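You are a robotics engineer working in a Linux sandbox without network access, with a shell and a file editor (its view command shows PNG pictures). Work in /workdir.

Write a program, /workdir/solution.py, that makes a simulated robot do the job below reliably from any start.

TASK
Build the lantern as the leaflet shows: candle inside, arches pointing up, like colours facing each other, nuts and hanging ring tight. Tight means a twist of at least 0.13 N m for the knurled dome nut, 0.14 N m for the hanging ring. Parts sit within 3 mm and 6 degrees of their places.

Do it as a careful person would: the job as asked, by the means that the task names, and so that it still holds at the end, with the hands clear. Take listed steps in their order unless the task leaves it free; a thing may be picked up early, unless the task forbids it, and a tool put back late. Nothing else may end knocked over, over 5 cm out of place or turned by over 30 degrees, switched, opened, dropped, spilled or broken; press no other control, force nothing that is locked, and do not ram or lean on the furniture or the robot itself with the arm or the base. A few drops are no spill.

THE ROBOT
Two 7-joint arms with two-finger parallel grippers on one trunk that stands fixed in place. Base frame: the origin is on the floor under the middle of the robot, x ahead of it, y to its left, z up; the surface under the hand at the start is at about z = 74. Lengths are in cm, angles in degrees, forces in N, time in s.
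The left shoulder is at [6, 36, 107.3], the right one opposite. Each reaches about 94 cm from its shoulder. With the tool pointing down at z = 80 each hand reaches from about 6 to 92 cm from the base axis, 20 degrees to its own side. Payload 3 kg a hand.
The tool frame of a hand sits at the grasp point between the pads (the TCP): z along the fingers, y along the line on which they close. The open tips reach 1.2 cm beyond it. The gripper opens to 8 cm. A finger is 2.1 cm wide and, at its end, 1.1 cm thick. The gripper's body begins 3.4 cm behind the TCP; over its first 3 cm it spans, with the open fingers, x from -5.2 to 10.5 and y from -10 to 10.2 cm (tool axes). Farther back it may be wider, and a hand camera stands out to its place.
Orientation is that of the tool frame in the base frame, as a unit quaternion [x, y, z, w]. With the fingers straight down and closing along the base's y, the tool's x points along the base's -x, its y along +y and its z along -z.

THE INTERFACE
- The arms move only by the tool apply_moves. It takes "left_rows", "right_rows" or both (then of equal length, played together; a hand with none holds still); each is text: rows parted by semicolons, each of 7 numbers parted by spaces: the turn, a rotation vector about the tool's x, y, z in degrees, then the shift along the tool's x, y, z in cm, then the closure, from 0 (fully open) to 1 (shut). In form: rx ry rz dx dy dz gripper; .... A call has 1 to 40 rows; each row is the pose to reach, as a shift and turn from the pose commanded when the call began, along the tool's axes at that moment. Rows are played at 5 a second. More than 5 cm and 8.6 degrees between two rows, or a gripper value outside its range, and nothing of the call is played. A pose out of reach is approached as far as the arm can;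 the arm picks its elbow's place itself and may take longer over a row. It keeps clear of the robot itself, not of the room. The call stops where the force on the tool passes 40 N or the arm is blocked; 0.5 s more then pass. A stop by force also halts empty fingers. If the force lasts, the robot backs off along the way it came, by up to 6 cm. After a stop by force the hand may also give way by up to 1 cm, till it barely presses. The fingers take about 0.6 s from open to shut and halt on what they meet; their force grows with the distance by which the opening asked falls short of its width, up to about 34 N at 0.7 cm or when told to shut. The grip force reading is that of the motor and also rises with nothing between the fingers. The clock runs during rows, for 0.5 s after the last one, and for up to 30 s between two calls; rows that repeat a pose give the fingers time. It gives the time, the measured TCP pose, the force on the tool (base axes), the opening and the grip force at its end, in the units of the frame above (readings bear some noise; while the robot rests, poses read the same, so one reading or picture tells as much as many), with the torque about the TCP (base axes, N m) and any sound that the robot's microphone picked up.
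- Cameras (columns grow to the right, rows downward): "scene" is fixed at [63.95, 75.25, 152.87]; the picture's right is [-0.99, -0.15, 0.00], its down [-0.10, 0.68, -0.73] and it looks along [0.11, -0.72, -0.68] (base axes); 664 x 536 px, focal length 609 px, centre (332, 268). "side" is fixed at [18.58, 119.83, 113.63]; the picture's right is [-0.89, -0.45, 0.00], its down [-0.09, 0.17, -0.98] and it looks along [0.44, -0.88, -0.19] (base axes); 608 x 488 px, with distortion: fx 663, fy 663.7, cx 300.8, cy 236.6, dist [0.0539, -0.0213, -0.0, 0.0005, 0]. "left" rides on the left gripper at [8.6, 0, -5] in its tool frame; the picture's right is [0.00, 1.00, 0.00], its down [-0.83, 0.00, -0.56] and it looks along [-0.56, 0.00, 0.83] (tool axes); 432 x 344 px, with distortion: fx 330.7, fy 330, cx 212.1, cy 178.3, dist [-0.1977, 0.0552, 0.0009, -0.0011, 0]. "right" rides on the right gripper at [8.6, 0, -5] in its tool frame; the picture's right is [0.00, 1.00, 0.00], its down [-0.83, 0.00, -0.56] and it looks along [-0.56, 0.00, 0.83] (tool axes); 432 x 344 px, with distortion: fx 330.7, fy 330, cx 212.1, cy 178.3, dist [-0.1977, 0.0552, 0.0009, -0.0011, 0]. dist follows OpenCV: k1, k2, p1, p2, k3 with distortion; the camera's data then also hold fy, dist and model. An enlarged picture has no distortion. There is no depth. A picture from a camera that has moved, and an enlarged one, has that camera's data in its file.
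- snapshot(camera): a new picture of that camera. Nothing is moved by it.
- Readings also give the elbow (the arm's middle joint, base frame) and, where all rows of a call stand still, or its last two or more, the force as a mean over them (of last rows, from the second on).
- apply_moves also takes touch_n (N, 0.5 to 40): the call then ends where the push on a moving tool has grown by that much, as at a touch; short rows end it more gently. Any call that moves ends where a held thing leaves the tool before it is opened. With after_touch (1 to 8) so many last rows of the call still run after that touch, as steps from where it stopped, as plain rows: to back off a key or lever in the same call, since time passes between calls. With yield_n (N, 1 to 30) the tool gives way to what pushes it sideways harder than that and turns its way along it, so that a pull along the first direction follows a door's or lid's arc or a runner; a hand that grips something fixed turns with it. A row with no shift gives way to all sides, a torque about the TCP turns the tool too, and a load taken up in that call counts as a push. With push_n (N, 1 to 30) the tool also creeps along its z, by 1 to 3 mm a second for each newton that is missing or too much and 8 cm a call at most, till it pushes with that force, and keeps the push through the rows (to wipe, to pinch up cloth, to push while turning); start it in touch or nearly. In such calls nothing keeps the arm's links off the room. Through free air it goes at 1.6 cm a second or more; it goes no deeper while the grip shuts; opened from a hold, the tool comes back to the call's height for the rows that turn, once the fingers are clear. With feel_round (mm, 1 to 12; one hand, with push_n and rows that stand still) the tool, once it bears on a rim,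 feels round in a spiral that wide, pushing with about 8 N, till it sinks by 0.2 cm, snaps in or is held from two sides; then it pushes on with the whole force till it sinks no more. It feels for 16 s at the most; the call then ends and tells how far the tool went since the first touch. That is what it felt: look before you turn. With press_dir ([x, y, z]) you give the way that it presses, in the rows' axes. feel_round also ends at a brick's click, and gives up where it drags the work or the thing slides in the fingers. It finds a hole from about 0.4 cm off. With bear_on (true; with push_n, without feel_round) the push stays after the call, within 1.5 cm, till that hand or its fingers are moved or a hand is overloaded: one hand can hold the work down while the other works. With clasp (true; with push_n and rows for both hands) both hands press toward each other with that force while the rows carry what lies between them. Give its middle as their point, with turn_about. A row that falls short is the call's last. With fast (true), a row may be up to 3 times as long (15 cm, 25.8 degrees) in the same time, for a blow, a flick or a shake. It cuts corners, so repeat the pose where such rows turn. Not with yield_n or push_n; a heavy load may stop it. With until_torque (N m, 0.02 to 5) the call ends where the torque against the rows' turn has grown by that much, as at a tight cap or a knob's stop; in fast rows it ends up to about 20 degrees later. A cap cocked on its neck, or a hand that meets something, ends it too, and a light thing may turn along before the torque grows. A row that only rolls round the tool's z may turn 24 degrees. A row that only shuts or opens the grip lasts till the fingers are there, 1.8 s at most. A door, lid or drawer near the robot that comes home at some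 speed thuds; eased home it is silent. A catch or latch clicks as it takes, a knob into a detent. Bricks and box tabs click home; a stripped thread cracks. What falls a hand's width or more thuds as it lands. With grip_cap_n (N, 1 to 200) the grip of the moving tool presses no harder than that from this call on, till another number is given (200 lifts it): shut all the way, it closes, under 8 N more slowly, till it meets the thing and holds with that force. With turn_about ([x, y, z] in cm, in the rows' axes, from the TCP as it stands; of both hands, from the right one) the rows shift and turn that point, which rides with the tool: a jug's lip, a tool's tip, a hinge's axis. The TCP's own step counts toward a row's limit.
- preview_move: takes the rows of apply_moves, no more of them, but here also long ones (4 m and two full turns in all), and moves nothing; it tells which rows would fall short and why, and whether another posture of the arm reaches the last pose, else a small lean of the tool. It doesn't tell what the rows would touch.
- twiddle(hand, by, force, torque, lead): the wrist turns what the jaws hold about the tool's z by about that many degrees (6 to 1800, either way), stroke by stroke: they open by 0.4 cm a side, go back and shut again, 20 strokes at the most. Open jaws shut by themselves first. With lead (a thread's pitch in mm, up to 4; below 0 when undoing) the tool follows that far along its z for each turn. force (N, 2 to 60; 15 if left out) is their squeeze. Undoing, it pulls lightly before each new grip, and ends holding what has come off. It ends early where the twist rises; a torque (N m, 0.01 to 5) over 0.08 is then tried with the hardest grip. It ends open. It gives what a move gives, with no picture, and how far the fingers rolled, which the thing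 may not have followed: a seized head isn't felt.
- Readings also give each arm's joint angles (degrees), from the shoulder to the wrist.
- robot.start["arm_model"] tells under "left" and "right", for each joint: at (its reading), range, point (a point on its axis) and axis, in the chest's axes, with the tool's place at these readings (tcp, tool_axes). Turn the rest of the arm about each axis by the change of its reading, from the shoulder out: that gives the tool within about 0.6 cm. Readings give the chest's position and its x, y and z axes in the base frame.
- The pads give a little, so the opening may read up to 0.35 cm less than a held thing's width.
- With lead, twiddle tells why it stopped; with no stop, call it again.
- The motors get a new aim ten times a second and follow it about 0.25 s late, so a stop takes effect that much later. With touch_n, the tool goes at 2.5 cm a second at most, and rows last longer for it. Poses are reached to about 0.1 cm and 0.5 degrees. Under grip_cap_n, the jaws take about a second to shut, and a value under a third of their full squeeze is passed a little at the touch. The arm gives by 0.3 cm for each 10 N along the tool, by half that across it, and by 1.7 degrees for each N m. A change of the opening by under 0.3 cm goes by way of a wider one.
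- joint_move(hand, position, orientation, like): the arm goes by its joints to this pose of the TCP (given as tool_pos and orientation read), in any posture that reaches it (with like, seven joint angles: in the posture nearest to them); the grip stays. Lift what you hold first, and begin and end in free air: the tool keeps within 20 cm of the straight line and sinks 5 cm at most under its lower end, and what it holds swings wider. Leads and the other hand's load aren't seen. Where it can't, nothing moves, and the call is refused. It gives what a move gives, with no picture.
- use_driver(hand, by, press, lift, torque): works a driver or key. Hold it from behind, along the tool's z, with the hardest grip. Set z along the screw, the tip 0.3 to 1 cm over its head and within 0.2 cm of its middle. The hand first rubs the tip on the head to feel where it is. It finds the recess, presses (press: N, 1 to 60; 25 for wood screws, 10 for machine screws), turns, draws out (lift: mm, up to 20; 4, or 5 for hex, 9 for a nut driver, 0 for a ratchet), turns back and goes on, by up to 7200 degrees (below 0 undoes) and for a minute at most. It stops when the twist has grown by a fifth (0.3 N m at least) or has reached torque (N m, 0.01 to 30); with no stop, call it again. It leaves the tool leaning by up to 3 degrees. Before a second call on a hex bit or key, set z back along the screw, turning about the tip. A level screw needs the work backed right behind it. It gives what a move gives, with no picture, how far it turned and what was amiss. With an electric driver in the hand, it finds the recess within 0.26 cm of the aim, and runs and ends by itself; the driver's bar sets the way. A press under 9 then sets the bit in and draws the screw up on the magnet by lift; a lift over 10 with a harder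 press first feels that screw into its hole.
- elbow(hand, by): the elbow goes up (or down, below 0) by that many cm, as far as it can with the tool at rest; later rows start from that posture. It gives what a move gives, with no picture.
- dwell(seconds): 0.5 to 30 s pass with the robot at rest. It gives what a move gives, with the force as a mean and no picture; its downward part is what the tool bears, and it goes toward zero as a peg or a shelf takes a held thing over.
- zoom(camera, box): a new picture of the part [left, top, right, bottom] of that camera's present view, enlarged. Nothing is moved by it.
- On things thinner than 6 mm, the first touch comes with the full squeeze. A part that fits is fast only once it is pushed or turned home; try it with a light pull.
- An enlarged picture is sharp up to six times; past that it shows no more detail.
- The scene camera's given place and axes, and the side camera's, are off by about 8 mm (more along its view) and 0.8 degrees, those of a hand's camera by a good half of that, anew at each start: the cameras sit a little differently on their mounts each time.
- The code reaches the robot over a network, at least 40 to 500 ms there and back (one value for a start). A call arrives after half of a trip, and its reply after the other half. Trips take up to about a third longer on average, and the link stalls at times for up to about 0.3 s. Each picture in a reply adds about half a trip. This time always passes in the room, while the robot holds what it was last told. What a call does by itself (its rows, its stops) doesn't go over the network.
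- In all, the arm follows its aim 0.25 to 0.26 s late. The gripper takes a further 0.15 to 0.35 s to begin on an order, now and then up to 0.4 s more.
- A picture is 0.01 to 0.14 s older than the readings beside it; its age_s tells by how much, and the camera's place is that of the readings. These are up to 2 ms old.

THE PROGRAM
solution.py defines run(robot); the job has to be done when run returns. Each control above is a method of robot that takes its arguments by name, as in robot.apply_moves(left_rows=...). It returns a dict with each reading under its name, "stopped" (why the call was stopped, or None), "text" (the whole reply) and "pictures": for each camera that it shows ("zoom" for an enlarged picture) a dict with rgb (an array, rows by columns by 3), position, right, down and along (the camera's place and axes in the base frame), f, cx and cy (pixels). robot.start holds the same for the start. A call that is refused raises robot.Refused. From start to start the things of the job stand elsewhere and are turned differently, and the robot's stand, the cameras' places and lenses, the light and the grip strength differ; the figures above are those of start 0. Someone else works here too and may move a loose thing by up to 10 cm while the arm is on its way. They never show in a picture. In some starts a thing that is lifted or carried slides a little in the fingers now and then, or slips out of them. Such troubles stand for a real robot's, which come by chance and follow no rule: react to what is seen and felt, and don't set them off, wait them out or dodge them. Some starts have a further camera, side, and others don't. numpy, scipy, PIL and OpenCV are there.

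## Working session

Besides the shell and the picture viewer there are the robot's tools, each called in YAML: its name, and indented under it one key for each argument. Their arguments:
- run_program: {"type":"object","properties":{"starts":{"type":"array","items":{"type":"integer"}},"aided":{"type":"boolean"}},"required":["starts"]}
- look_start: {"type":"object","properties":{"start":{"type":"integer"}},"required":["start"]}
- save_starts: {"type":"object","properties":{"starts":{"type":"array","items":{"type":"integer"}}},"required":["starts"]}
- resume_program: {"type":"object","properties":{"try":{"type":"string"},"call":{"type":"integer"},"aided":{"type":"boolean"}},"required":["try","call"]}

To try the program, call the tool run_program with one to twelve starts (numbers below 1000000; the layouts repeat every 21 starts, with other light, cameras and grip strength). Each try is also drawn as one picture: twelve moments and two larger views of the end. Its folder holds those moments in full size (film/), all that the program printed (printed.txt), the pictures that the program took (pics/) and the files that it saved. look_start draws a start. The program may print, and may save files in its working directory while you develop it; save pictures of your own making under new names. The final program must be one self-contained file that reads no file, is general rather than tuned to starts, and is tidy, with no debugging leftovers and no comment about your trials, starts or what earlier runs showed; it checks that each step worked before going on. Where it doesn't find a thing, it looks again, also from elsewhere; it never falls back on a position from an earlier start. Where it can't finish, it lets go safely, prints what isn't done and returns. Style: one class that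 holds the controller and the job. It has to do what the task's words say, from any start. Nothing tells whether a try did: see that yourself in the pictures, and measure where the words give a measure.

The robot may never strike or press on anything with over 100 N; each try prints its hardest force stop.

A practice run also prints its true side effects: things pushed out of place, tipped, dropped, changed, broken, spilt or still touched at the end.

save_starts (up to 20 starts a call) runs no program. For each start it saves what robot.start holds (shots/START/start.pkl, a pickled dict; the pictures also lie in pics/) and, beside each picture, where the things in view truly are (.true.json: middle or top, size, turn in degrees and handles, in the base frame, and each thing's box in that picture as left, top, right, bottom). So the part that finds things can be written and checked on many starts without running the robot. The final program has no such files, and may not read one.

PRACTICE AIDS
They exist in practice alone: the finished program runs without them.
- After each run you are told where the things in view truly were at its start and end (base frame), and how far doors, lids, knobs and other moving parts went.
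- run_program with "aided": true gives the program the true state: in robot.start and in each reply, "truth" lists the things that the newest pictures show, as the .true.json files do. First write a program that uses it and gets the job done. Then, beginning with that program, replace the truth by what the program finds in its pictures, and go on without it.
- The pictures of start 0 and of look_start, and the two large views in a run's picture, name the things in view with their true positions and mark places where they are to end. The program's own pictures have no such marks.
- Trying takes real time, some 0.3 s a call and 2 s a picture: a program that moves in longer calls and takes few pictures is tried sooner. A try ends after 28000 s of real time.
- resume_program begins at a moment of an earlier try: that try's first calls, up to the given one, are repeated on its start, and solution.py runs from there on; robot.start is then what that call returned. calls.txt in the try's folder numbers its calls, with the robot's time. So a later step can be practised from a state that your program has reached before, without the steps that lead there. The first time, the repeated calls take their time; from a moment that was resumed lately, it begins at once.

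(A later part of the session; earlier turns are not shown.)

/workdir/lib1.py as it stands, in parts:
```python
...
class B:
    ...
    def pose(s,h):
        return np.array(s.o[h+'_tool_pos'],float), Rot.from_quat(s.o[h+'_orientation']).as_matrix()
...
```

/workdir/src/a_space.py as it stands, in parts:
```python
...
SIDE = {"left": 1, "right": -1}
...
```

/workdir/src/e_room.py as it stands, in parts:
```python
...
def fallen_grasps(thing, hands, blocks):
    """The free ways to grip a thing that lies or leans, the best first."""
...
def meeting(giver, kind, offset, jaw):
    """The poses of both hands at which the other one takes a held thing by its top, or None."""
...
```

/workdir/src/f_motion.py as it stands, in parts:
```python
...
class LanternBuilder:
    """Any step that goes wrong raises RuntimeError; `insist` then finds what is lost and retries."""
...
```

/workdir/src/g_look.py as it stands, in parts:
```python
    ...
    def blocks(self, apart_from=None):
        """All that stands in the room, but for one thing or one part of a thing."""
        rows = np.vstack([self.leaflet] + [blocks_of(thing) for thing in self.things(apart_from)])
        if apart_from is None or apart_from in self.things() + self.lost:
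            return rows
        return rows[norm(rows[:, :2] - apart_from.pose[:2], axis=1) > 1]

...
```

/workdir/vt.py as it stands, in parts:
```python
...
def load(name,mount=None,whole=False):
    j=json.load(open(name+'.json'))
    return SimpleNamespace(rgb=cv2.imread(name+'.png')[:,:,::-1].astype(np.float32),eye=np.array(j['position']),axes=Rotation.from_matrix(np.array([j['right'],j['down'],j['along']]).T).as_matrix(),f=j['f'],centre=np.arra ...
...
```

```bash
cd /workdir; awk '/fit_roof/{f=1} f' runs/024_start10/log.txt | grep -v "^ *[0-9]* *[0-9]* *\. r.*until" | cut -c1-200 | awk '/ turn True/{n++; if (n%22!=1 && n%22!=0 && !t) next} /try/{t=1} /fit_nut/{t=0;n=0} {print}' | head -75; python3 - <<'EOF'
import pickle,glob
from vt import *
f=sorted(glob.glob('runs/024_start0/k*_nut.pkl'))[-1]; print(f)
v,tr,more,st=pickle.load(open(f,'rb'))
for t in tr:
    if 'nut' in t['name'] or 'ring' in t['name']: print(t)
EOF
```

```text
 532  968  fit_roof l
 537  980      ~ base [68.28 -1.28 74.02 89.67] moved [-0.03 -0.03  0.05] seen 0.92 true d=[ 0.02 -0.02] z=74.0 dyaw=0 tilt=0
 537  980      ~ pillar [64.08 -5.46 75.62 90.19] moved [0.   0.01 0.3 ] seen 0.94 true d=[ 0.02 -0.04] z=75.6 dyaw=-0 tilt=0
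 537  980      ~ pillar [64.1   2.94 75.63 90.27] moved [ 0.01 -0.01  0.53] seen 0.94 true d=[-0.    0.06] z=75.6 dyaw=-0 tilt=0
 537  980      ~ pillar [72.45 -5.5  75.61 89.23] moved [-0.    0.01  0.28] seen 0.96 true d=[ 0.05 -0.  ] z=75.6 dyaw=-0 tilt=0
 537  980      ~ pillar [72.46  2.92 75.6  90.28] moved [-0.01  0.    0.28] seen 0.90 true d=[ 0.04 -0.02] z=75.6 dyaw=-0 tilt=0
 541  990       ~ roof [ 68.93 -33.54  74.14   3.66] moved [-0.07 -0.14 -0.14] seen 0.92 true d=[0.07 0.04] z=74.0 dyaw=0 tilt=0
 541  990       located roof [ 68.93 -33.54  74.     3.66   0.     0.  ] true d=[0.07 0.04] z=74.0 dyaw=0 tilt=0
 541  990      grip r roof view
 555 1010       gripped True [ 68.89 -33.54  77.84  48.52   0.06   0.15] w 2.35 29.9 offset [ -0.    0.   -3.9 -45.   -0.   -0. ]
 558 1014     ~ held roof [  0.     0.    -3.83 -44.67  -0.18   0.02] moved [-0.02  0.    0.01 -0.03  0.02] seen 0.68 true d=[0.03 0.03] z=88.6 dyaw=0 tilt=0
 565 1022     hover tool [68.28 -1.29 89.93 44.35  0.14  0.12] foot miss [ 0.02 -0.02  1.71] [0.09 0.23]
 567 1028    . r [68.29 -1.33 89.94] F [0.0, 0.0, -1.1] T 0.01 w 2.35 {'touch_n': 3.5} stopped in row 8 (right hand): the force on the tool changed by as much as was asked; the commanded pose now lies
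 568 1029     let go roof [68.3  -1.31 86.11 -0.62  0.09  0.23]
 572 1035      ~ base [68.32 -1.31 74.12 89.32] moved [ 0.04 -0.02 -0.35] seen 0.82 true d=[-0.02  0.01] z=74.0 dyaw=1 tilt=0
 572 1035     ~ roof [68.33 -1.3  86.22 89.23] moved [ 0.01  0.   -0.09] seen 0.92 true d=[-0.03  0.  ] z=86.1 dyaw=-0 tilt=0
 572 1035  == step 13 done True cpu 4
 572 1035  fit_nut r
 576 1045       ~ nut [ 57.21 -13.86  74.01   0.  ] moved [0.01 0.14 0.  ] seen 0.86 true d=[-0.01 -0.04] z=74.0 dyaw=-107 tilt=0
 576 1045       located nut [ 57.21 -13.86  74.     0.     0.     0.  ] true d=[-0.01 -0.04] z=74.0 dyaw=-107 tilt=0
 576 1045      grip r nut view
 585 1064       gripped True [ 57.17 -13.85  75.43  74.89  -0.2   -0.3 ] w 1.69 29.6 offset [ -0.     0.    -1.45 -75.    -0.    -0.  ]
 588 1068     ~ held nut [  0.02   0.    -1.5  -74.89   0.34  -0.  ] moved [ 0.01  0.   -0.07  0.    0.  ] seen 0.90 true d=[-0.06 -0.04] z=92.6 dyaw=-108 tilt=0
 595 1077     hover tool [64.06 -5.46 88.8  44.32 -0.25 -0.24] foot miss [0.   0.05 0.47] [ 0.22 -0.01]
 596 1081    . r [64.02 -5.39 88.4 ] F [0.2, 0.0, -0.5] T 0.04 w 1.69 {'touch_n': 2.5} stopped in row 19 (right hand): the force on the tool changed by as much as was asked; the commanded pose now lie
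 598 1087    turn True [64.02 -5.42 88.31 -6.19] w 1.74 10.0 F [0.1, 1.1, -0.4] T 0.01 | [64.0, -5.4, 87.9] 83.0 [86.9, 88.9] | [68.3, -1.3, 80.6] -91.0
 619 1186    turn True [64.05 -5.43 88.04 -6.07] w 1.73 10.4 F [0.4, -2.6, 0.4] T -0.01 | [63.9, -5.4, 87.5] -146.0 [86.5, 88.4] | [68.3, -1.4, 80.6] -92.0
 620 1189    turn True [63.98 -5.42 87.83 78.88] w 2.64 0.1 F [-0.4, 0.6, 0.0] T -0.01 | [63.9, -5.4, 87.5] -146.0 [86.5, 88.4] | [68.3, -1.4, 80.6] -92.0
 621 1191   try 0.1 rate 3
 622 1192    turn False [63.95 -5.4  87.83 77.25] w 1.69 29.8 F [-0.2, 0.8, 0.4] T -0.03 | [64.0, -5.5, 87.5] -146.0 [86.5, 88.4] | [68.3, -1.4, 80.6] -92.0
 623 1194    turn True [64.08 -5.42 87.86 79.45] w 2.6 0.0 F [-0.8, -0.4, 0.2] T 0.04 | [64.0, -5.5, 87.5] -146.0 [86.5, 88.4] | [68.3, -1.4, 80.6] -92.0
 624 1195   try 0.14 rate 3
 625 1200    turn False [64.1  -5.41 87.84 48.67] w 1.63 30.3 F [1.2, 0.0, -0.8] T -0.08 | [64.0, -5.5, 87.5] -153.0 [86.5, 88.4] | [68.4, -1.4, 80.6] -92.0
 626 1201    turn True [63.97 -5.36 87.85 79.86] w 2.63 0.1 F [-0.5, 0.1, -0.3] T 0.02 | [64.0, -5.5, 87.5] -152.0 [86.5, 88.4] | [68.4, -1.4, 80.6] -92.0
 627 1202   try 0.18 rate 3
 628 1207    turn False [64.08 -5.4  87.86 43.69] w 1.65 30.0 F [0.3, 1.0, -0.3] T -0.1 | [64.0, -5.5, 87.5] -158.0 [86.5, 88.4] | [68.3, -1.4, 80.6] -92.0
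 629 1208    turn True [63.95 -5.32 87.85 80.1 ] w 2.63 0.0 F [-0.5, -0.5, -1.0] T -0.04 | [64.0, -5.5, 87.5] -158.0 [86.5, 88.4] | [68.3, -1.4, 80.6] -92.0
 630 1210   try 0.22 rate 3
 631 1216    turn True [64.07 -5.38 87.84  9.76] w 1.71 30.2 F [0.6, -2.0, 0.5] T 0.1 | [63.9, -5.4, 87.5] -164.0 [86.5, 88.4] | [68.3, -1.4, 80.6] -93.0
 632 1218    turn True [64.05 -5.4  87.82 79.86] w 2.57 0.1 F [0.1, -0.2, -0.2] T 0.0 | [63.9, -5.4, 87.5] -164.0 [86.5, 88.4] | [68.3, -1.4, 80.6] -93.0
 633 1220   try 0.22 rate 3
 634 1228    turn True [64.1  -5.39 87.85  9.76] w 1.68 30.3 F [0.1, -0.2, -0.2] T 0.04 | [63.9, -5.4, 87.5] -168.0 [86.5, 88.4] | [68.3, -1.4, 80.6] -93.0
 640 1236     ~ base [68.26 -1.48 74.12 87.05] moved [-0.06 -0.18 -2.28] seen 0.85 true d=[0.04 0.08] z=74.0 dyaw=-0 tilt=0
 640 1236    ~ nut [ 63.91  -5.45  86.5  222.05] moved [0.05 0.01 0.  ] seen 0.82 true d=[-0.01  0.05] z=86.5 dyaw=-30 tilt=0
 640 1236  == step 14 done True cpu 4
 640 1236  fit_nut r
 644 1243       ~ nut [ 70.16 -19.25  73.98  90.  ] moved [ 0.03 -0.02  0.  ] seen 0.78 true d=[ 0.04 -0.05] z=74.0 dyaw=147 tilt=0
 644 1243       located nut [ 70.16 -19.25  74.    90.     0.     0.  ] true d=[ 0.04 -0.05] z=74.0 dyaw=147 tilt=0
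 644 1243      grip r nut view
 658 1267       gripped True [ 70.23 -19.32  75.41  45.18   0.15  -0.06] w 1.66 30.3 offset [ 0.    0.   -1.45 45.   -0.   -0.  ]
 661 1272     ~ held nut [-0.    0.   -1.47 44.82 -0.06 -0.  ] moved [-0.    0.   -0.06  0.    0.  ] seen 0.94 true d=[ 0.02 -0.03] z=92.7 dyaw=147 tilt=0
 664 1278     hover tool [ 64.29   2.93  88.77 132.05  -0.04   0.05] foot miss [-0.03  0.    0.49] [-0.06  0.  ]
 665 1282    . r [64.21  2.98 88.39] F [-0.8, 0.5, -1.6] T -0.01 w 1.66 {'touch_n': 2.5} stopped in row 17 (right hand): the force on the tool changed by as much as was asked; the commanded pose now l
 667 1288    turn True [64.21  2.94 88.43 81.97] w 1.69 11.6 F [-1.7, -2.3, 2.1] T 0.01 | [64.2, 3.0, 87.9] -168.0 [86.9, 88.9] | [68.2, -1.4, 80.6] -92.0
 688 1385    turn True [64.22  2.87 87.95 81.81] w 1.67 10.6 F [-0.8, -2.1, -0.7] T -0.03 | [64.2, 3.0, 87.5] -31.0 [86.5, 88.4] | [68.2, -1.4, 80.6] -93.0
 689 1387    turn True [ 64.33   2.99  87.94 167.03] w 2.66 0.1 F [0.2, -0.3, -0.3] T 0.02 | [64.2, 3.0, 87.5] -31.0 [86.5, 88.4] | [68.2, -1.4, 80.6] -93.0
 690 1389   try 0.1 rate 8
 691 1390    turn False [ 64.31   2.95  87.95 153.87] w 1.61 29.9 F [-0.5, 0.8, 0.2] T 0.0 | [64.2, 3.0, 87.5] -47.0 [86.5, 88.4] | [68.2, -1.4, 80.6] -93.0
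 692 1392    turn True [ 64.2    3.01  87.86 167.26] w 2.63 0.0 F [-0.4, 0.2, -0.2] T -0.03 | [64.2, 3.0, 87.5] -47.0 [86.5, 88.4] | [68.2, -1.4, 80.6] -93.0
 693 1393   try 0.14 rate 8
 694 1395    turn False [ 64.19   3.02  87.86 152.23] w 1.62 29.7 F [-0.6, 0.6, 0.5] T -0.05 | [64.2, 3.0, 87.5] -50.0 [86.5, 88.4] | [68.2, -1.4, 80.6] -93.0
 695 1396    turn True [ 64.15   2.92  87.88 167.14] w 2.61 0.0 F [0.4, -0.8, 0.2] T -0.02 | [64.2, 3.0, 87.5] -50.0 [86.5, 88.4] | [68.2, -1.4, 80.6] -93.0
 696 1398   try 0.18 rate 8
 697 1399    turn False [ 64.26   2.93  87.88 145.2 ] w 1.64 30.7 F [0.3, 0.9, -0.9] T -0.07 | [64.2, 3.0, 87.5] -57.0 [86.5, 88.4] | [68.2, -1.4, 80.6] -93.0
 698 1401    turn True [ 64.19   2.94  87.8  167.37] w 2.64 0.0 F [-0.2, -0.2, -0.4] T -0.02 | [64.2, 3.0, 87.5] -52.0 [86.5, 88.4] | [68.2, -1.4, 80.6] -93.0
 699 1402   try 0.22 rate 8
 700 1404    turn False [ 64.2    2.92  87.81 141.57] w 1.66 29.6 F [0.0, 0.3, -0.4] T -0.01 | [64.2, 2.9, 87.5] -59.0 [86.5, 88.4] | [68.2, -1.4, 80.6] -93.0
 706 1412     ~ base [68.09 -1.48 74.09 87.12] moved [-0.17  0.    0.07] seen 0.78 true d=[0.11 0.08] z=74.0 dyaw=-0 tilt=0
 706 1412    ~ nut [ 64.13   2.92  86.44 132.12] moved [ 0.02 -0.01  0.  ] seen 0.82 true d=[ 0.07 -0.02] z=86.5 dyaw=169 tilt=0
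 706 1412  == step 15 done True cpu 4
 706 1412  fit_nut r
 710 1420       ~ nut [ 61.07 -20.07  74.04   8.54] moved [-0.03 -0.02  0.  ] seen 0.79 true d=[ 0.03 -0.03] z=74.0 dyaw=-109 tilt=0
 710 1420       located nut [ 61.07 -20.07  74.     8.54   0.     0.  ] true d=[ 0.03 -0.03] z=74.0 dyaw=-109 tilt=0
 710 1420      grip r nut view
 720 1440       gripped True [ 61.09 -20.07  75.48  83.35   0.25   0.07] w 1.7 29.9 offset [  0.     0.    -1.45 -75.    -0.    -0.  ]
runs/024_start0/k0731_nut.pkl
{'name': 'knurled dome nut', 'centre': [61.3, 9.9, 87.5], 'size': [1.8, 1.8, 2.0], 'yaw': -72.0, 'tilt': 0, 'foot_top_z': [86.5, 88.4]}
{'name': 'knurled dome nut', 'centre': [75.0, -38.0, 75.0], 'size': [1.8, 1.8, 2.0], 'yaw': -44.0, 'tilt': 0, 'foot_top_z': [74.0, 76.0]}
{'name': 'knurled dome nut', 'centre': [67.0, -14.2, 75.0], 'size': [1.8, 1.8, 2.0], 'yaw': -46.0, 'tilt': 0, 'foot_top_z': [74.0, 76.0]}
{'name': 'knurled dome nut', 'centre': [57.9, 2.3, 87.5], 'size': [1.8, 1.8, 2.0], 'yaw': 149.0, 'tilt': 0, 'foot_top_z': [86.5, 88.4]}
```

```bash
cd /workdir; cat m_a.txt | cut -c1-170 | grep -v "^   REACH" | head -120
```

```text
   DROP cup [ 62.39  20.79  75.82 418.59  70.84 -43.25]
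Trouble: the cup slipped out of the fingers.
Trouble: the cup cannot be brought within easy reach.
Trouble: the cup cannot be brought within easy reach.
Trouble: the cup cannot be brought within easy reach.
Trouble: the cup cannot be brought within easy reach.
Trouble: the cup cannot be brought within easy reach.
Trouble: the cup cannot be brought within easy reach.
Trouble: the cup cannot be brought within easy reach.
Not done: seat the cup, put the candle in, lay out the small parts, fit a pillar, fit a pillar, fit a pillar, fit a pillar, fit a red panel, fit a red panel, fi
start 1 robot s 231 calls 78 cpu 49 in place 0 of 16
   DROP candle [ 87.71  14.86  75.34 285.7  -86.64 -24.36]
Trouble: the candle slipped out of the fingers.
Trouble: the candle cannot be brought within easy reach.
Trouble: the candle cannot be brought within easy reach.
Trouble: the candle cannot be brought within easy reach.
Trouble: the candle cannot be brought within easy reach.
Trouble: the candle cannot be brought within easy reach.
Trouble: the candle cannot be brought within easy reach.
Trouble: the candle cannot be brought within easy reach.
Not done: put the candle in, lay out the small parts, fit a pillar, fit a pillar, fit a pillar, fit a pillar, fit a red panel, fit a red panel, fit a green pane
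start 5 robot s 238 calls 86 cpu 46 in place 1 of 16
   DROP nut [ 68.98 -17.7   74.86 418.59  75.11 -45.86]
Trouble: the nut slipped out of the fingers.
Trouble: the cup was not gripped.
Trouble: the cup was not gripped.
Trouble: the cup was not gripped.
Trouble: the cup was not gripped.
Trouble: the cup was not gripped.
Trouble: the cup was not gripped.
Trouble: the cup was not gripped.
Not done: seat the cup, put the candle in, lay out the small parts, fit a pillar, fit a pillar, fit a pillar, fit a pillar, fit a red panel, fit a red panel, fi
start 6 robot s 509 calls 205 cpu 27 in place 0 of 16
   DROP candle [ 63.16   7.72  75.34 418.59  76.81 -46.9 ]
Trouble: the candle slipped out of the fingers.
Trouble: the candle cannot be brought within easy reach.
Trouble: the candle cannot be brought within easy reach.
Trouble: the candle cannot be brought within easy reach.
Trouble: the candle cannot be brought within easy reach.
Trouble: the candle cannot be brought within easy reach.
Trouble: the candle cannot be brought within easy reach.
Trouble: the candle cannot be brought within easy reach.
Not done: put the candle in, lay out the small parts, fit a pillar, fit a pillar, fit a pillar, fit a pillar, fit a red panel, fit a red panel, fit a green pane
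start 7 robot s 228 calls 83 cpu 49 in place 1 of 16
   DROP candle [ 75.66  12.02  75.34 418.59  76.81 -46.9 ]
Trouble: the candle slipped out of the fingers.
Trouble: the candle cannot be brought within easy reach.
Trouble: the candle cannot be brought within easy reach.
Trouble: the candle cannot be brought within easy reach.
Trouble: the candle cannot be brought within easy reach.
Trouble: the candle cannot be brought within easy reach.
Trouble: the candle cannot be brought within easy reach.
Trouble: the candle cannot be brought within easy reach.
Not done: put the candle in, lay out the small parts, fit a pillar, fit a pillar, fit a pillar, fit a pillar, fit a red panel, fit a red panel, fit a green pane
start 8 robot s 234 calls 86 cpu 32 in place 1 of 16
   DROP candle [ 67.66  14.02  75.34 418.59  76.81 -46.9 ]
Trouble: the candle slipped out of the fingers.
   DROP pillar [ 74.42 -31.83  74.9  352.68 -11.47 -89.27]
Trouble: the pillar slipped out of the fingers.
   DROP pillar [ 71.69 -24.04  74.9  211.   -46.36  77.14]
Trouble: the pillar slipped out of the fingers.
Trouble: the pillar cannot be brought within easy reach.
Trouble: the pillar cannot be brought within easy reach.
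Trouble: the pillar cannot be brought within easy reach.
Trouble: the pillar cannot be brought within easy reach.
Trouble: the pillar cannot be brought within easy reach.
Trouble: the pillar cannot be brought within easy reach.
Not done: fit a pillar, fit a pillar, fit a pillar, fit a red panel, fit a red panel, fit a green panel, fit a green panel, put the roof on, tighten a nut, tigh
start 9 robot s 513 calls 210 cpu 39 in place 3 of 16
   DROP candle [ 79.66  10.02  75.34 418.59  76.81 -46.9 ]
Trouble: the candle slipped out of the fingers.
Trouble: the candle cannot be brought within easy reach.
Trouble: the candle cannot be brought within easy reach.
Trouble: the candle cannot be brought within easy reach.
Trouble: the candle cannot be brought within easy reach.
Trouble: the candle cannot be brought within easy reach.
Trouble: the candle cannot be brought within easy reach.
Trouble: the candle cannot be brought within easy reach.
Not done: put the candle in, lay out the small parts, fit a pillar, fit a pillar, fit a pillar, fit a pillar, fit a red panel, fit a red panel, fit a green pane
start 10 robot s 223 calls 83 cpu 32 in place 1 of 16
   DROP ring [ 88.03  10.96  75.31 418.59  88.76 -54.2 ]
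Trouble: the ring slipped out of the fingers.
Trouble: the ring cannot be brought within easy reach.
Trouble: the ring cannot be brought within easy reach.
Trouble: the ring cannot be brought within easy reach.
Trouble: the ring cannot be brought within easy reach.
Trouble: the ring cannot be brought within easy reach.
Trouble: the ring cannot be brought within easy reach.
Trouble: the ring cannot be brought within easy reach.
Not done: lay out the small parts, fit a pillar, fit a pillar, fit a pillar, fit a pillar, fit a red panel, fit a red panel, fit a green panel, fit a green pane
start 11 robot s 375 calls 149 cpu 47 in place 2 of 16
   DROP candle [ 77.66  12.02  75.34 418.59  76.81 -46.9 ]
Trouble: the candle slipped out of the fingers.
Trouble: the candle cannot be brought within easy reach.
Trouble: the candle cannot be brought within easy reach.
Trouble: the candle cannot be brought within easy reach.
Trouble: the candle cannot be brought within easy reach.
Trouble: the candle cannot be brought within easy reach.
Trouble: the candle cannot be brought within easy reach.
Trouble: the candle cannot be brought within easy reach.
Not done: put the candle in, lay out the small parts, fit a pillar, fit a pillar, fit a pillar, fit a pillar, fit a red panel, fit a red panel, fit a green pane
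start 13 robot s 223 calls 83 cpu 36 in place 1 of 16
   DROP cup [ 78.39  12.79  75.82 418.59  70.84 -43.25]
Trouble: the cup slipped out of the fingers.
Trouble: the cup cannot be brought within easy reach.
Trouble: the cup cannot be brought within easy reach.
Trouble: the cup cannot be brought within easy reach.
Trouble: the cup cannot be brought within easy reach.
Trouble: the cup cannot be brought within easy reach.
Trouble: the cup cannot be brought within easy reach.
Trouble: the cup cannot be brought within easy reach.
Not done: seat the cup, put the candle in, lay out the small parts, fit a pillar, fit a pillar, fit a pillar, fit a pillar, fit a red panel, fit a red panel, fi
start 14 robot s 239 calls 80 cpu 46 in place 0 of 16
   DROP candle [ 75.56   8.52  75.34 418.59  76.81 -46.9 ]
Trouble: the candle slipped out of the fingers.
Trouble: the candle cannot be brought within easy reach.
Trouble: the candle cannot be brought within easy reach.
Trouble: the candle cannot be brought within easy reach.
Trouble: the candle cannot be brought within easy reach.
Trouble: the candle cannot be brought within easy reach.
```

```bash
cd /workdir; for s in 20 3; do grep -B12 -A8 "slipped" runs/024_start$s/log.txt | cut -c1-330; echo ------; done; grep -B7 -A7 "not gripped" runs/024_start10/log.txt | cut -c1-250; grep -B6 -A4 "met something" runs/024_start20/log.txt | cut -c1-250; head -30 runs/024_start3/log.txt | cut -c1-250
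```

```text
 438  877      ~ pillar [69.52 -4.53 75.63 82.29] moved [ 0.   -0.01  0.47] seen 0.96 true d=[-0.02  0.03] z=75.6 dyaw=-0 tilt=0
 438  877      ~ pillar [70.76  3.82 75.63 81.66] moved [ 0.   -0.01 -0.41] seen 0.96 true d=[-0.06 -0.02] z=75.6 dyaw=0 tilt=0
 438  877     ~ panel [ 66.69   4.43  75.64 171.91] moved [0.09 0.05 0.26] seen 0.92 true d=[-0.09 -0.03] z=75.6 dyaw=0 tilt=0
 438  877  == step 10 done True cpu 3
 438  877  fit_panel l False
 440  883      ~ panel rack [ 64.25  30.26  74.   -16.02] moved [ 0.03 -0.01 -0.36] seen 0.77 
 440  883      ~ panel [ 62.28  23.34  74.8  -16.39] moved [ 0.02  0.   -0.37] seen 1.00 true d=[0.02 0.06] z=74.8 dyaw=0 tilt=0
 440  883      ~ panel [ 63.58  27.94  74.8  -15.8 ] moved [-0.01 -0.01  0.23] seen 1.00 true d=[0.02 0.06] z=74.8 dyaw=-0 tilt=0
 440  883      holder [False, False]
 440  883      grip l panel view
 454  904       gripped True [ 62.2   23.33  84.5  -16.33   0.05   0.34] w 0.23 27.8 offset [ 0.   0.  -9.7 -0.  -0.  -0. ]
 456  909      . l [61.92  6.54 98.41] F [0.2, -1.2, 0.3] T -0.01 w 0.0 {} heard: thud stopped in row 9 (left hand): the held thing left the tool; the commanded pose is now the measured one
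 456  909      !! travel the panel slipped out of the fingers
 456  909   hunt l panel
 462  922    ~ recognised panel [ 61.03  14.67  74.15 133.72  65.01  61.99] true d=[0.03 0.02] z=74.0 dyaw=0 tilt=90 {'name': 'green glazed panel', 'centre': [57.3, 11.1, 74.1], 'size': [7.3, 0.3, 10.4], 'yaw': -46.0, 'tilt': 90, 'foot_top_z': [74.0, 74.3]}
 462  922  fit_panel l False
 462  922     relocate l panel [65.99  0.23 74.   81.64  0.    0.  ]
 462  922      !! relocate the panel cannot be brought within easy reach
 462  922  fit_panel l False
 462  922     relocate l panel [65.99  0.23 74.   81.64  0.    0.  ]
 462  922      !! relocate the panel cannot be brought within easy reach
------
 649 1281      ~ pillar [64.35 -3.18 75.7  17.06] moved [0.01 0.02 0.26] seen 0.95 true d=[ 0.05 -0.02] z=75.6 dyaw=-0 tilt=0
 649 1281      ~ pillar [69.97  7.26 75.66 16.17] moved [ 0.02 -0.01 -0.3 ] seen 0.93 true d=[0.03 0.04] z=75.6 dyaw=-0 tilt=0
 649 1281      ~ pillar [72.43 -0.79 75.66 16.6 ] moved [ 0.01 -0.02 -0.37] seen 0.96 true d=[-0.03 -0.01] z=75.6 dyaw=0 tilt=0
 649 1281     ~ panel [ 65.84   6.04  75.7  196.59] moved [-0.1  -0.   -0.26] seen 0.88 true d=[0.06 0.06] z=75.6 dyaw=0 tilt=0
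 649 1281  == step 11 done True cpu 2
 649 1281  fit_panel l False
 651 1286      ~ panel rack [82.61 27.25 74.    5.99] moved [ 0.   -0.04 -0.05] seen 0.67 
 651 1286      ~ panel [82.86 24.88 74.8   6.44] moved [-0.    0.01  0.45] seen 0.97 true d=[-0.06  0.02] z=74.8 dyaw=-0 tilt=0
 651 1286      holder [False]
 651 1286      grip l panel view
 665 1304       gripped True [82.82 24.93 84.47  6.65 -0.11 -0.12] w 0.25 22.0 offset [-0.   0.  -9.7 -0.  -0.  -0. ]
 667 1309      . l [75.34 10.78 98.65] F [-1.2, -0.1, 0.6] T 0.01 w 0.04 {} heard: thud stopped in row 13 (left hand): the held thing left the tool; the commanded pose is now the measured one
 667 1309      !! travel the panel slipped out of the fingers
 667 1309   hunt l panel
 673 1322    ~ recognised panel [ 78.31  16.59  74.13 138.84  58.88  67.81] true d=[0.   0.04] z=74.0 dyaw=0 tilt=90 {'name': 'green glazed panel', 'centre': [74.9, 12.7, 74.1], 'size': [7.3, 0.3, 10.4], 'yaw': -41.0, 'tilt': 90, 'foot_top_z': [74.0, 74.3]}
 673 1322  fit_panel l False
 673 1322     relocate l panel [67.16  2.03 74.   16.85  0.    0.  ]
 673 1322      !! relocate the panel cannot be brought within easy reach
 673 1322  fit_panel l False
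 673 1322     relocate l panel [67.16  2.03 74.   16.85  0.    0.  ]
 673 1322      !! relocate the panel cannot be brought within easy reach
------
 175  322     . l [79.02 17.98 77.54] F [-0.6, -0.4, 0.0] T -0.03 w 0.49 {'touch_n': 2.5} stopped in row 14 (left hand): the force on the tool changed by as much as was asked; the commanded pose now lies on the row's line, as far along as t
 177  326      let go ring [79.02 17.98 74.   90.65 -0.   -0.31]
 177  326   relocate l nut [68.32 -1.2  74.   88.56  0.    0.  ]
 182  339      ~ nut [ 69.58 -11.19  74.03   0.  ] moved [-0.02  0.01  0.  ] seen 0.84 true d=[ 0.02 -0.01] z=74.0 dyaw=-125 tilt=0
 182  339      located nut [ 69.58 -11.19  74.     0.     0.     0.  ] true d=[ 0.02 -0.01] z=74.0 dyaw=-125 tilt=0
 182  339     grip r nut view
 196  363      gripped False [ 69.57 -11.17  75.5   90.08  -0.09   7.06] w 3.39 0.0 offset [ -0.19   0.    -1.53 -90.    -7.     0.  ]
 197  365     !! pick the nut was not gripped
 197  365   hunt r nut
 203  377    ~ recognised nut [ 70.13 -19.23  74.    90.     0.     0.  ] true d=[ 0.07 -0.07] z=74.0 dyaw=147 tilt=0 {'name': 'knurled dome nut', 'centre': [64.6, -15.3, 75.0], 'size': [1.8, 1.8, 2.0], 'yaw': -119.0, 'tilt': 0, 'foot_top_z': [74.0, 
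 203  377  make_handy r
 203  377   relocate r nut [68.32 -1.2  74.   88.56  0.    0.  ]
 208  396      ~ nut [ 59.23 -10.    74.02   0.  ] moved [ 0.03 -0.    0.  ] seen 0.79 true d=[-0.03  0.  ] z=74.0 dyaw=-109 tilt=0
 208  396      located nut [ 59.23 -10.    74.     0.     0.     0.  ] true d=[-0.03  0.  ] z=74.0 dyaw=-109 tilt=0
 208  396     grip l nut view
  76  178      grip r cup view
  89  202       gripped True [59.73 13.58 76.65 75.05 -0.3   0.2 ] w 4.09 13.7 offset [ -0.     0.    -2.65 -75.    -0.    -0.  ]
  92  206    ~ held cup [  0.05   0.01  -2.39 -75.05  -0.12  -0.  ] moved [0.02 0.01 0.26 0.   0.  ] seen 0.59 true d=[-0.   -0.03] z=88.9 dyaw=-79 tilt=0
  96  211    hover tool [65.98  0.16 82.94 81.37  0.02  0.12] foot miss [-0.02  0.    7.96] [-0.08  0.13]
  97  211   ~ base [65.96  0.22 74.   81.36] moved [-0.01  0.01 -0.01] seen 0.83 true d=[ 0.04 -0.02] z=74.0 dyaw=1 tilt=0
  98  216   . r [65.96  0.09 82.94] F [-0.3, 1.0, 0.2] T -0.01 w 4.09 {'touch_n': 4} stopped in row 6 (right hand): the force on the tool changed by as much as was asked; the commanded pose now lies on the row's line, as far along as t
  98  216   !! fit_inside the cup met something on its way down
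  99  217  fit_inside r cup
 103  224     ~ base [65.97  0.21 74.   81.38] moved [-0.01 -0.    0.01] seen 0.84 true d=[ 0.03 -0.01] z=74.0 dyaw=1 tilt=0
 105  228    ~ held cup [  0.05   0.01  -2.4  -75.05  -0.12  -0.  ] moved [ 0.01  0.   -0.01  0.    0.  ] seen 0.58 true d=[ 0.03 -0.04] z=88.7 dyaw=-79 tilt=0
 107  232    hover tool [65.96  0.15 83.21 81.38  0.02  0.12] foot miss [ 0.01 -0.01  7.97] [0.08 0.12]
  12   24    ~ mount [ 0.05  0.1   0.28 -0.18  0.47  0.01 -0.06] seen 0.87
  24   51    ~ mount [ 0.31  0.14 -0.63  0.38 -0.38  0.08  0.11] seen 0.67
  41   93    ~ mount [ 0.35  0.12 -0.61  0.34 -0.46  0.15  0.11] seen 0.68
  51  123      . r [76.92 -4.31 98.16] F [-0.3, -0.3, -0.2] T 0.0 w 7.99 {} right hand out of reach, approached as far as the arm can: row 6 (row 6: joint 1 at its end (1 is at the shoulder); short by 3.2 cm and 4.0 degrees)
  51  123      !! travel the hand was stopped on its way
  69  167    ~ mount [ 0.31  0.13 -0.62  0.38 -0.35  0.06  0.13] seen 0.67
  86  209    ~ mount [ 0.28  0.11 -0.61  0.37 -0.34  0.06  0.13] seen 0.66
 103  249    ~ mount [ 0.32  0.13 -0.62  0.35 -0.37  0.05  0.11] seen 0.67
 103  249   !! begin not all things are to be seen
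 120  291    ~ mount [ 0.32  0.14 -0.62  0.37 -0.38  0.08  0.09] seen 0.67
 137  333    ~ mount [ 0.33  0.11 -0.61  0.35 -0.4   0.11  0.1 ] seen 0.67
 154  374    ~ mount [ 0.29  0.14 -0.62  0.34 -0.35  0.02  0.09] seen 0.67
 154  374   !! begin not all things are to be seen
 171  415    ~ mount [ 0.33  0.12 -0.62  0.34 -0.4   0.13  0.12] seen 0.68
 188  457    ~ mount [ 0.32  0.15 -0.62  0.38 -0.39  0.11  0.1 ] seen 0.67
 205  498    ~ mount [-0.02 -0.1  -1.07 -0.02  0.18  0.27  0.07] seen 0.93
 205  498    missing [] base [73.4   1.4   3.68] roof[ 63. -33.] cup[60.6  1.8] candle[82.6 10.6] nut[ 75.  -12.2] nut[80.6 -8.4] nut[ 68.8 -20.8] nut[ 57.  -16.4] ring[82.8  3. ]
 205  498  == step 1 done True cpu 50
 205  498  fit_inside r cup
 205  498   pull_base r fn
 205  498    relocate r cup [67.34  2.37 74.   20.06  0.    0.  ] arr
 210  526       ~ cup [60.53  2.   74.    0.  ] moved [-0.07  0.2   0.  ] seen 0.79 true d=[-0.03  0.  ] z=74.0 dyaw=-116 tilt=0
 210  526       located cup [60.53  2.   74.    0.    0.    0.  ] true d=[-0.03  0.  ] z=74.0 dyaw=-116 tilt=0
 210  526      grip l cup view
 220  546       gripped True [60.52  2.07 76.62  0.11  0.23  0.23] w 4.08 13.5 offset [ 0.    0.   -2.65 -0.   -0.   -0.  ]
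 221  547     set_aside l [[  63.    -14.     74.   -104.85    0.      0.  ] [  63.    -14.     74.   -104.85    0.      0.  ] [ 61.    18.    74.   112.07   0.     0.  ] [ 63.    18.    74.   105.51   0.     0.  ]]
 223  557       hover tool [ 63.   -13.99  76.62 -89.73   0.    -0.23] foot miss [-0.03 -0.09  1.23] [ 0.08 -0.01]
 224  561      . l [ 63.04 -13.96  76.62] F [0.9, 0.6, -0.3] T -0.02 w 4.08 {'touch_n': 2.5} stopped in row 14 (left hand): the force on the tool changed by as much as was asked; the commanded pose now lies on the row's line, as far along as t
 226  564       let go cup [ 63.04 -13.98  74.   -89.95  -0.    -0.09]
 231  575     ~ base [73.3   1.53 74.01  2.12] moved [-0.1   0.13 -1.56] seen 0.93 true d=[-0.    0.07] z=74.0 dyaw=-0 tilt=0
```

```bash
cd /workdir; cat > kk.py <<'EOF'
from vt import *
def kload(f):
    views,tr,more,st=pickle.load(open(glob.glob(f)[0],'rb'))
    for v in views: v.rgb=v.rgb.astype(np.float32)
    b=LanternBuilder.__new__(LanternBuilder); b.__dict__.update(st)
    return views,tr,SimpleNamespace(**more),b
EOF
python3 - <<'EOF'
from kk import *
for f in ('runs/024_start20/k0462*','runs/024_start3/k0673*'):
    views,tr,m,b=kload(f); th=m.thing; th.pose=m.pose
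    g=fallen_grasps(th,SIDE,b.blocks(th)); print(len(g),[(t.kind,t.pose[:2]) for t in b.loose])
    for x in g[:6]: print(x.hand,x.tool,x.offset,x.jaw,meeting(x.hand,'panel',x.offset,x.jaw))
    g=fallen_grasps(th,SIDE,np.zeros((0,7))); print('free',len(g))
    for x in g[:6]: print(x.hand,x.tool,x.offset,x.jaw,meeting(x.hand,'panel',x.offset,x.jaw))
EOF
```

```text
0 [('roof', array([ 65.4, -28.6])), ('nut', array([ 73.8, -17.6])), ('nut', array([ 63.06, -15.96])), ('ring', array([77.01, 12.14])), ('nut', array([ 74.93, -12.06])), ('nut', array([ 69.09, -15.95]))]
free 4
right [56.69 10.52 75.26 43.64 -0.07 -0.18] [ 6.   0.  -1.1 90.  90.  -0. ] 8 None
left [  56.69   10.52   75.26 -136.36   -0.07   -0.18] [ -6.   -0.   -1.1 270.  -90.    0. ] 8 (array([ 58.,  10., 104., -90.,   0., -90.]), array([  0. ,   0. ,  -9.7, 180. ,   0. ,   0. ]))
left [56.69 10.52 75.26 43.64 -0.07 -0.18] [ 6.   0.  -1.1 90.  90.  -0. ] 8 None
right [ 56.69  10.52  75.26 223.64  -0.07  -0.18] [ -6.   -0.   -1.1 -90.  -90.   -0. ] 8 (array([ 58., -10., 104.,  90.,   0.,  90.]), array([  0. ,   0. ,  -9.7, 180. ,   0. ,   0. ]))
0 [('roof', array([ 63., -33.])), ('nut', array([ 75. , -12.2])), ('nut', array([ 68.8, -20.8])), ('nut', array([ 57. , -16.4])), ('ring', array([64.98, 18.01])), ('nut', array([ 79.06, -15.96]))]
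free 0
```

```bash
cd /workdir; ls runs/024_start20/*.jpg runs/024_start3/*.jpg runs/024_start0/*.jpg runs/024_start10/*.jpg; for s in 20 3 0 10; do grep "== step" runs/024_start$s/log.txt | awk '{printf "%s ", $2}'; echo; done; grep -h "held" runs/024_start*/log.txt | cut -c1-200
```

```text
runs/024_start0/o0070_heldcup.jpg
runs/024_start0/o0529_panelrack.jpg
runs/024_start0/o0601_roof.jpg
runs/024_start0/o0664_nut.jpg
runs/024_start0/o0731_nut.jpg
runs/024_start0/o0791_base.jpg
runs/024_start0/o0797_huntbase.jpg
runs/024_start0/o0832_base.jpg
runs/024_start10/o0076_heldcup.jpg
runs/024_start10/o0203_huntnut.jpg
runs/024_start10/o0572_roof.jpg
runs/024_start10/o0640_nut.jpg
runs/024_start10/o0706_nut.jpg
runs/024_start10/o0757_base.jpg
runs/024_start10/o0763_huntbase.jpg
runs/024_start10/o0798_base.jpg
runs/024_start20/o0092_heldcup.jpg
runs/024_start20/o0105_heldcup.jpg
runs/024_start20/o0142_heldcandle.jpg
runs/024_start20/o0253_heldpillar.jpg
runs/024_start20/o0462_huntpanel.jpg
runs/024_start3/o0274_heldcup.jpg
runs/024_start3/o0673_huntpanel.jpg
56 251 325 487 557 618 684 745 819 877 922 
498 663 772 875 942 996 1061 1114 1175 1230 1281 1322 
56 198 306 672 738 805 866 922 990 1044 1104 1164 1237 1430 1625 2423 
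52 172 279 485 550 608 676 730 801 855 910 968 1035 1236 1412 2136 
  70  169    ~ held cup [ 0.08  0.   -2.68 74.79  0.02 -0.  ] moved [ 0.04  0.   -0.03  0.    0.  ] seen 0.60 true d=[0.02 0.  ] z=89.0 dyaw=-67 tilt=0
 126  283    ~ held candle [-0.01  0.01 -5.14 15.2  -0.05 -0.01] moved [ 0.01  0.01 -0.14 -0.04 -0.01] seen 0.71 true d=[ 0.02 -0.08] z=88.8 dyaw=-107 tilt=0
 317  708     ~ held pillar [-0.03 -0.01 -9.96  0.   -0.06 -0.02] moved [ 0.03 -0.01 -0.1   0.02 -0.02] seen 0.89 true d=[0.04 0.03] z=88.9 dyaw=0 tilt=0
 354  775     ~ held pillar [ 0.01 -0.   -9.8  -0.    0.25 -0.03] moved [ 0.01 -0.   -0.1   0.01 -0.03] seen 0.88 true d=[-0.03  0.  ] z=88.7 dyaw=0 tilt=0
 388  836     ~ held pillar [  0.03  -0.   -10.01  -0.     0.03  -0.04] moved [-0.03 -0.   -0.14 -0.13 -0.04] seen 0.88 true d=[ 0.01 -0.01] z=88.7 dyaw=-0 tilt=0
 419  894     ~ held pillar [ 0.08  0.   -9.88  0.   -0.12 -0.02] moved [ 0.01  0.   -0.11 -0.03 -0.02] seen 0.98 true d=[-0.05 -0.05] z=89.0 dyaw=-0 tilt=0
 452  963     ~ held panel [ 0.01 -0.   -9.76  0.    0.02  0.01] moved [ 0.02 -0.   -0.06 -0.02  0.01] seen 0.93 true d=[-0.    0.06] z=89.1 dyaw=0 tilt=1
 481 1018     ~ held panel [ 0.01 -0.   -9.76 -0.   -0.36  0.01] moved [ 0.02 -0.   -0.01 -0.09  0.01] seen 0.90 true d=[0.02 0.  ] z=88.8 dyaw=-0 tilt=0
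 511 1075     ~ held panel [-0.05 -0.   -9.68 -0.   -0.06  0.01] moved [ 0.01 -0.   -0.01  0.05  0.01] seen 0.90 true d=[ 0.02 -0.07] z=89.0 dyaw=0 tilt=0
 545 1134     ~ held panel [-0.02 -0.   -9.71 -0.   -0.17  0.01] moved [ 0.02 -0.   -0.02  0.08  0.01] seen 0.88 true d=[0.01 0.01] z=88.6 dyaw=-0 tilt=0
 587 1214     ~ held roof [  0.09  -0.01  -3.83 -45.19  -0.18  -0.03] moved [ 0.05 -0.01 -0.01 -0.04 -0.03] seen 0.68 true d=[0.03 0.02] z=88.3 dyaw=0 tilt=1
 619 1272     ~ held nut [  0.01  -0.    -1.45 -60.    -0.21  -0.  ] moved [ 0.   -0.   -0.05  0.    0.  ] seen 0.90 true d=[-0.03  0.03] z=92.6 dyaw=-118 tilt=0
 685 1471     ~ held nut [  0.05   0.01  -1.45 -74.98  -0.09  -0.  ] moved [ 0.01  0.01 -0.08  0.    0.  ] seen 0.88 true d=[ 0.05 -0.08] z=92.6 dyaw=-84 tilt=1
 753 1669     ~ held nut [  0.02   0.    -1.52 119.99   0.09  -0.  ] moved [ 0.    0.   -0.04  0.    0.  ] seen 0.88 true d=[-0.   -0.03] z=92.7 dyaw=-87 tilt=0
  76  147    ~ held cup [ 0.05  0.   -2.7  74.89  0.16 -0.  ] moved [ 0.04  0.   -0.04  0.    0.  ] seen 0.62 true d=[ 0.04 -0.01] z=88.9 dyaw=-120 tilt=0
 136  253    ~ held candle [ -0.07   0.    -5.19 165.09  -0.26  -0.01] moved [-0.02  0.   -0.17  0.06 -0.01] seen 0.74 true d=[-0.02  0.04] z=88.8 dyaw=-103 tilt=0
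 272  522     ~ held pillar [   0.07   -0.01   -9.88 -180.      0.04   -0.  ] moved [ 0.03 -0.01 -0.12 -0.03 -0.  ] seen 0.86 true d=[ 0.02 -0.04] z=88.6 dyaw=1 tilt=0
 309  584     ~ held pillar [   0.08   -0.01   -9.93 -180.     -0.01    0.  ] moved [ 0.04 -0.01 -0.11 -0.01  0.  ] seen 0.85 true d=[-0.04 -0.05] z=89.0 dyaw=0 tilt=0
 343  641     ~ held pillar [   0.02   -0.01   -9.89 -180.     -0.04   -0.  ] moved [ 0.04 -0.01 -0.12  0.03 -0.  ] seen 0.71 true d=[0.08 0.  ] z=88.7 dyaw=0 tilt=0
 378  707     ~ held pillar [  0.03   0.01  -9.9  -90.     0.21   0.01] moved [ 0.04  0.01 -0.06  0.07  0.01] seen 0.77 true d=[ 0.01 -0.  ] z=88.8 dyaw=0 tilt=0
 414  772     ~ held panel [ 0.06  0.   -9.81 -0.    0.29 -0.01] moved [ 0.01  0.   -0.07  0.01 -0.01] seen 0.97 true d=[-0.02 -0.05] z=88.8 dyaw=-0 tilt=0
 447  828     ~ held panel [ 0.02  0.   -9.81 -0.    0.18 -0.01] moved [ 0.01  0.   -0.08  0.12 -0.01] seen 0.99 true d=[ 0.   -0.02] z=88.9 dyaw=0 tilt=0
 481  883     ~ held panel [  0.04   0.   -10.27  -0.     0.04  -0.01] moved [ 0.02  0.   -0.51 -0.04 -0.01] seen 0.88 true d=[-0.05  0.01] z=88.6 dyaw=-0 tilt=0
 516  940     ~ held panel [ 0.04  0.   -9.72 -0.    0.06 -0.01] moved [ 0.01  0.   -0.06  0.01 -0.01] seen 0.97 true d=[-0.01  0.06] z=88.9 dyaw=0 tilt=0
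 558 1014     ~ held roof [  0.     0.    -3.83 -44.67  -0.18   0.02] moved [-0.02  0.    0.01 -0.03  0.02] seen 0.68 true d=[0.03 0.03] z=88.6 dyaw=0 tilt=0
 588 1068     ~ held nut [  0.02   0.    -1.5  -74.89   0.34  -0.  ] moved [ 0.01  0.   -0.07  0.    0.  ] seen 0.90 true d=[-0.06 -0.04] z=92.6 dyaw=-108 tilt=0
 661 1272     ~ held nut [-0.    0.   -1.47 44.82 -0.06 -0.  ] moved [-0.    0.   -0.06  0.    0.  ] seen 0.94 true d=[ 0.02 -0.03] z=92.7 dyaw=147 tilt=0
 723 1444     ~ held nut [ -0.01   0.01  -1.53 -74.81  -0.09  -0.  ] moved [-0.01  0.01 -0.05  0.    0.  ] seen 0.88 true d=[-0.01 -0.01] z=92.7 dyaw=-108 tilt=0
  92  206    ~ held cup [  0.05   0.01  -2.39 -75.05  -0.12  -0.  ] moved [0.02 0.01 0.26 0.   0.  ] seen 0.59 true d=[-0.   -0.03] z=88.9 dyaw=-79 tilt=0
 105  228    ~ held cup [  0.05   0.01  -2.4  -75.05  -0.12  -0.  ] moved [ 0.01  0.   -0.01  0.    0.  ] seen 0.58 true d=[ 0.03 -0.04] z=88.7 dyaw=-79 tilt=0
 142  296    ~ held candle [ 0.01  0.   -5.02 59.9   0.03 -0.  ] moved [ 0.01  0.   -0.03 -0.   -0.  ] seen 0.57 true d=[0.05 0.04] z=89.1 dyaw=-108 tilt=0
 253  532     ~ held pillar [  6.36   0.    -7.57 -90.    40.04   0.01] moved [ 0.    0.   -0.12  0.05  0.01] seen 0.61 true d=[ 0.04 -0.03] z=88.8 dyaw=-0 tilt=0
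 283  592     ~ held pillar [  3.57  -0.    -9.01 -90.    20.67  -0.02] moved [ 0.07 -0.    0.1  -0.09 -0.02] seen 0.89 true d=[ 0.01 -0.03] z=89.0 dyaw=-0 tilt=0
 317  654     ~ held pillar [-1.16  0.01 -9.45  0.   -7.26 -0.02] moved [ 0.02  0.01  0.19 -0.07 -0.02] seen 0.82 true d=[ 0.02 -0.01] z=88.5 dyaw=-0 tilt=0
 350  715     ~ held pillar [ 0.   -0.   -9.67  0.   -0.13 -0.02] moved [ 0.02 -0.    0.16 -0.03 -0.02] seen 0.95 true d=[-0.   -0.01] z=89.1 dyaw=0 tilt=1
 390  790     ~ held panel [-0.   -0.   -9.72  0.    0.12  0.02] moved [ 0.01 -0.    0.07  0.03  0.02] seen 0.95 true d=[-0.02 -0.02] z=89.0 dyaw=-0 tilt=0
 422  848     ~ held panel [ 0.18 -0.   -9.54  0.    0.22  0.01] moved [ 0.02 -0.    0.08 -0.03  0.01] seen 0.95 true d=[-0.03  0.05] z=88.5 dyaw=0 tilt=0
 456  909      . l [61.92  6.54 98.41] F [0.2, -1.2, 0.3] T -0.01 w 0.0 {} heard: thud stopped in row 9 (left hand): the held thing left the tool; the commanded pose is now the measured one
 274  639    ~ held cup [   0.02    0.     -2.58 -149.8    -0.07   -0.  ] moved [0.01 0.   0.05 0.   0.  ] seen 0.56 true d=[0.03 0.06] z=88.9 dyaw=-115 tilt=0
 335  747    ~ held candle [ -0.04   0.    -4.96 -44.81  -0.04   0.01] moved [-0.01  0.    0.07  0.07  0.01] seen 0.68 true d=[ 0.06 -0.13] z=89.0 dyaw=-108 tilt=0
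 428  915     ~ held pillar [  4.87   0.    -8.76 -90.    28.07  -0.01] moved [ 0.03  0.   -0.2  -0.09 -0.01] seen 0.88 true d=[ 0.   -0.01] z=88.6 dyaw=0 tilt=0
 465  973     ~ held pillar [-1.06 -0.01 -9.9   0.   -6.78 -0.01] moved [ 0.03 -0.01 -0.11 -0.   -0.01] seen 0.72 true d=[ 0.02 -0.04] z=88.4 dyaw=-0 tilt=0
 498 1028     ~ held pillar [-0.04 -0.   -9.92  0.   -0.34 -0.02] moved [ 0.04 -0.   -0.12 -0.03 -0.02] seen 0.83 true d=[ 0.01 -0.05] z=88.6 dyaw=-1 tilt=0
 532 1088     ~ held pillar [ 0.06 -0.01 -9.76  0.   -0.08 -0.  ] moved [ 0.04 -0.01 -0.12 -0.03 -0.  ] seen 0.81 true d=[0.06 0.03] z=88.7 dyaw=0 tilt=0
 568 1150     ~ held panel [-0.   -0.   -9.49  0.    0.09  0.01] moved [ 0.01 -0.    0.19 -0.03  0.01] seen 0.77 true d=[0.   0.07] z=88.7 dyaw=-0 tilt=0
 601 1204     ~ held panel [ 0.02 -0.   -9.54 -0.   -0.02  0.01] moved [ 0.02 -0.    0.19  0.    0.01] seen 0.77 true d=[0.04 0.01] z=88.6 dyaw=-0 tilt=0
 633 1254     ~ held panel [ 0.06 -0.   -9.47  0.    0.33  0.01] moved [ 0.02 -0.    0.23 -0.01  0.01] seen 0.78 true d=[0.02 0.04] z=88.8 dyaw=-0 tilt=0
 667 1309      . l [75.34 10.78 98.65] F [-1.2, -0.1, 0.6] T 0.01 w 0.04 {} heard: thud stopped in row 13 (left hand): the held thing left the tool; the commanded pose is now the measured one
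```

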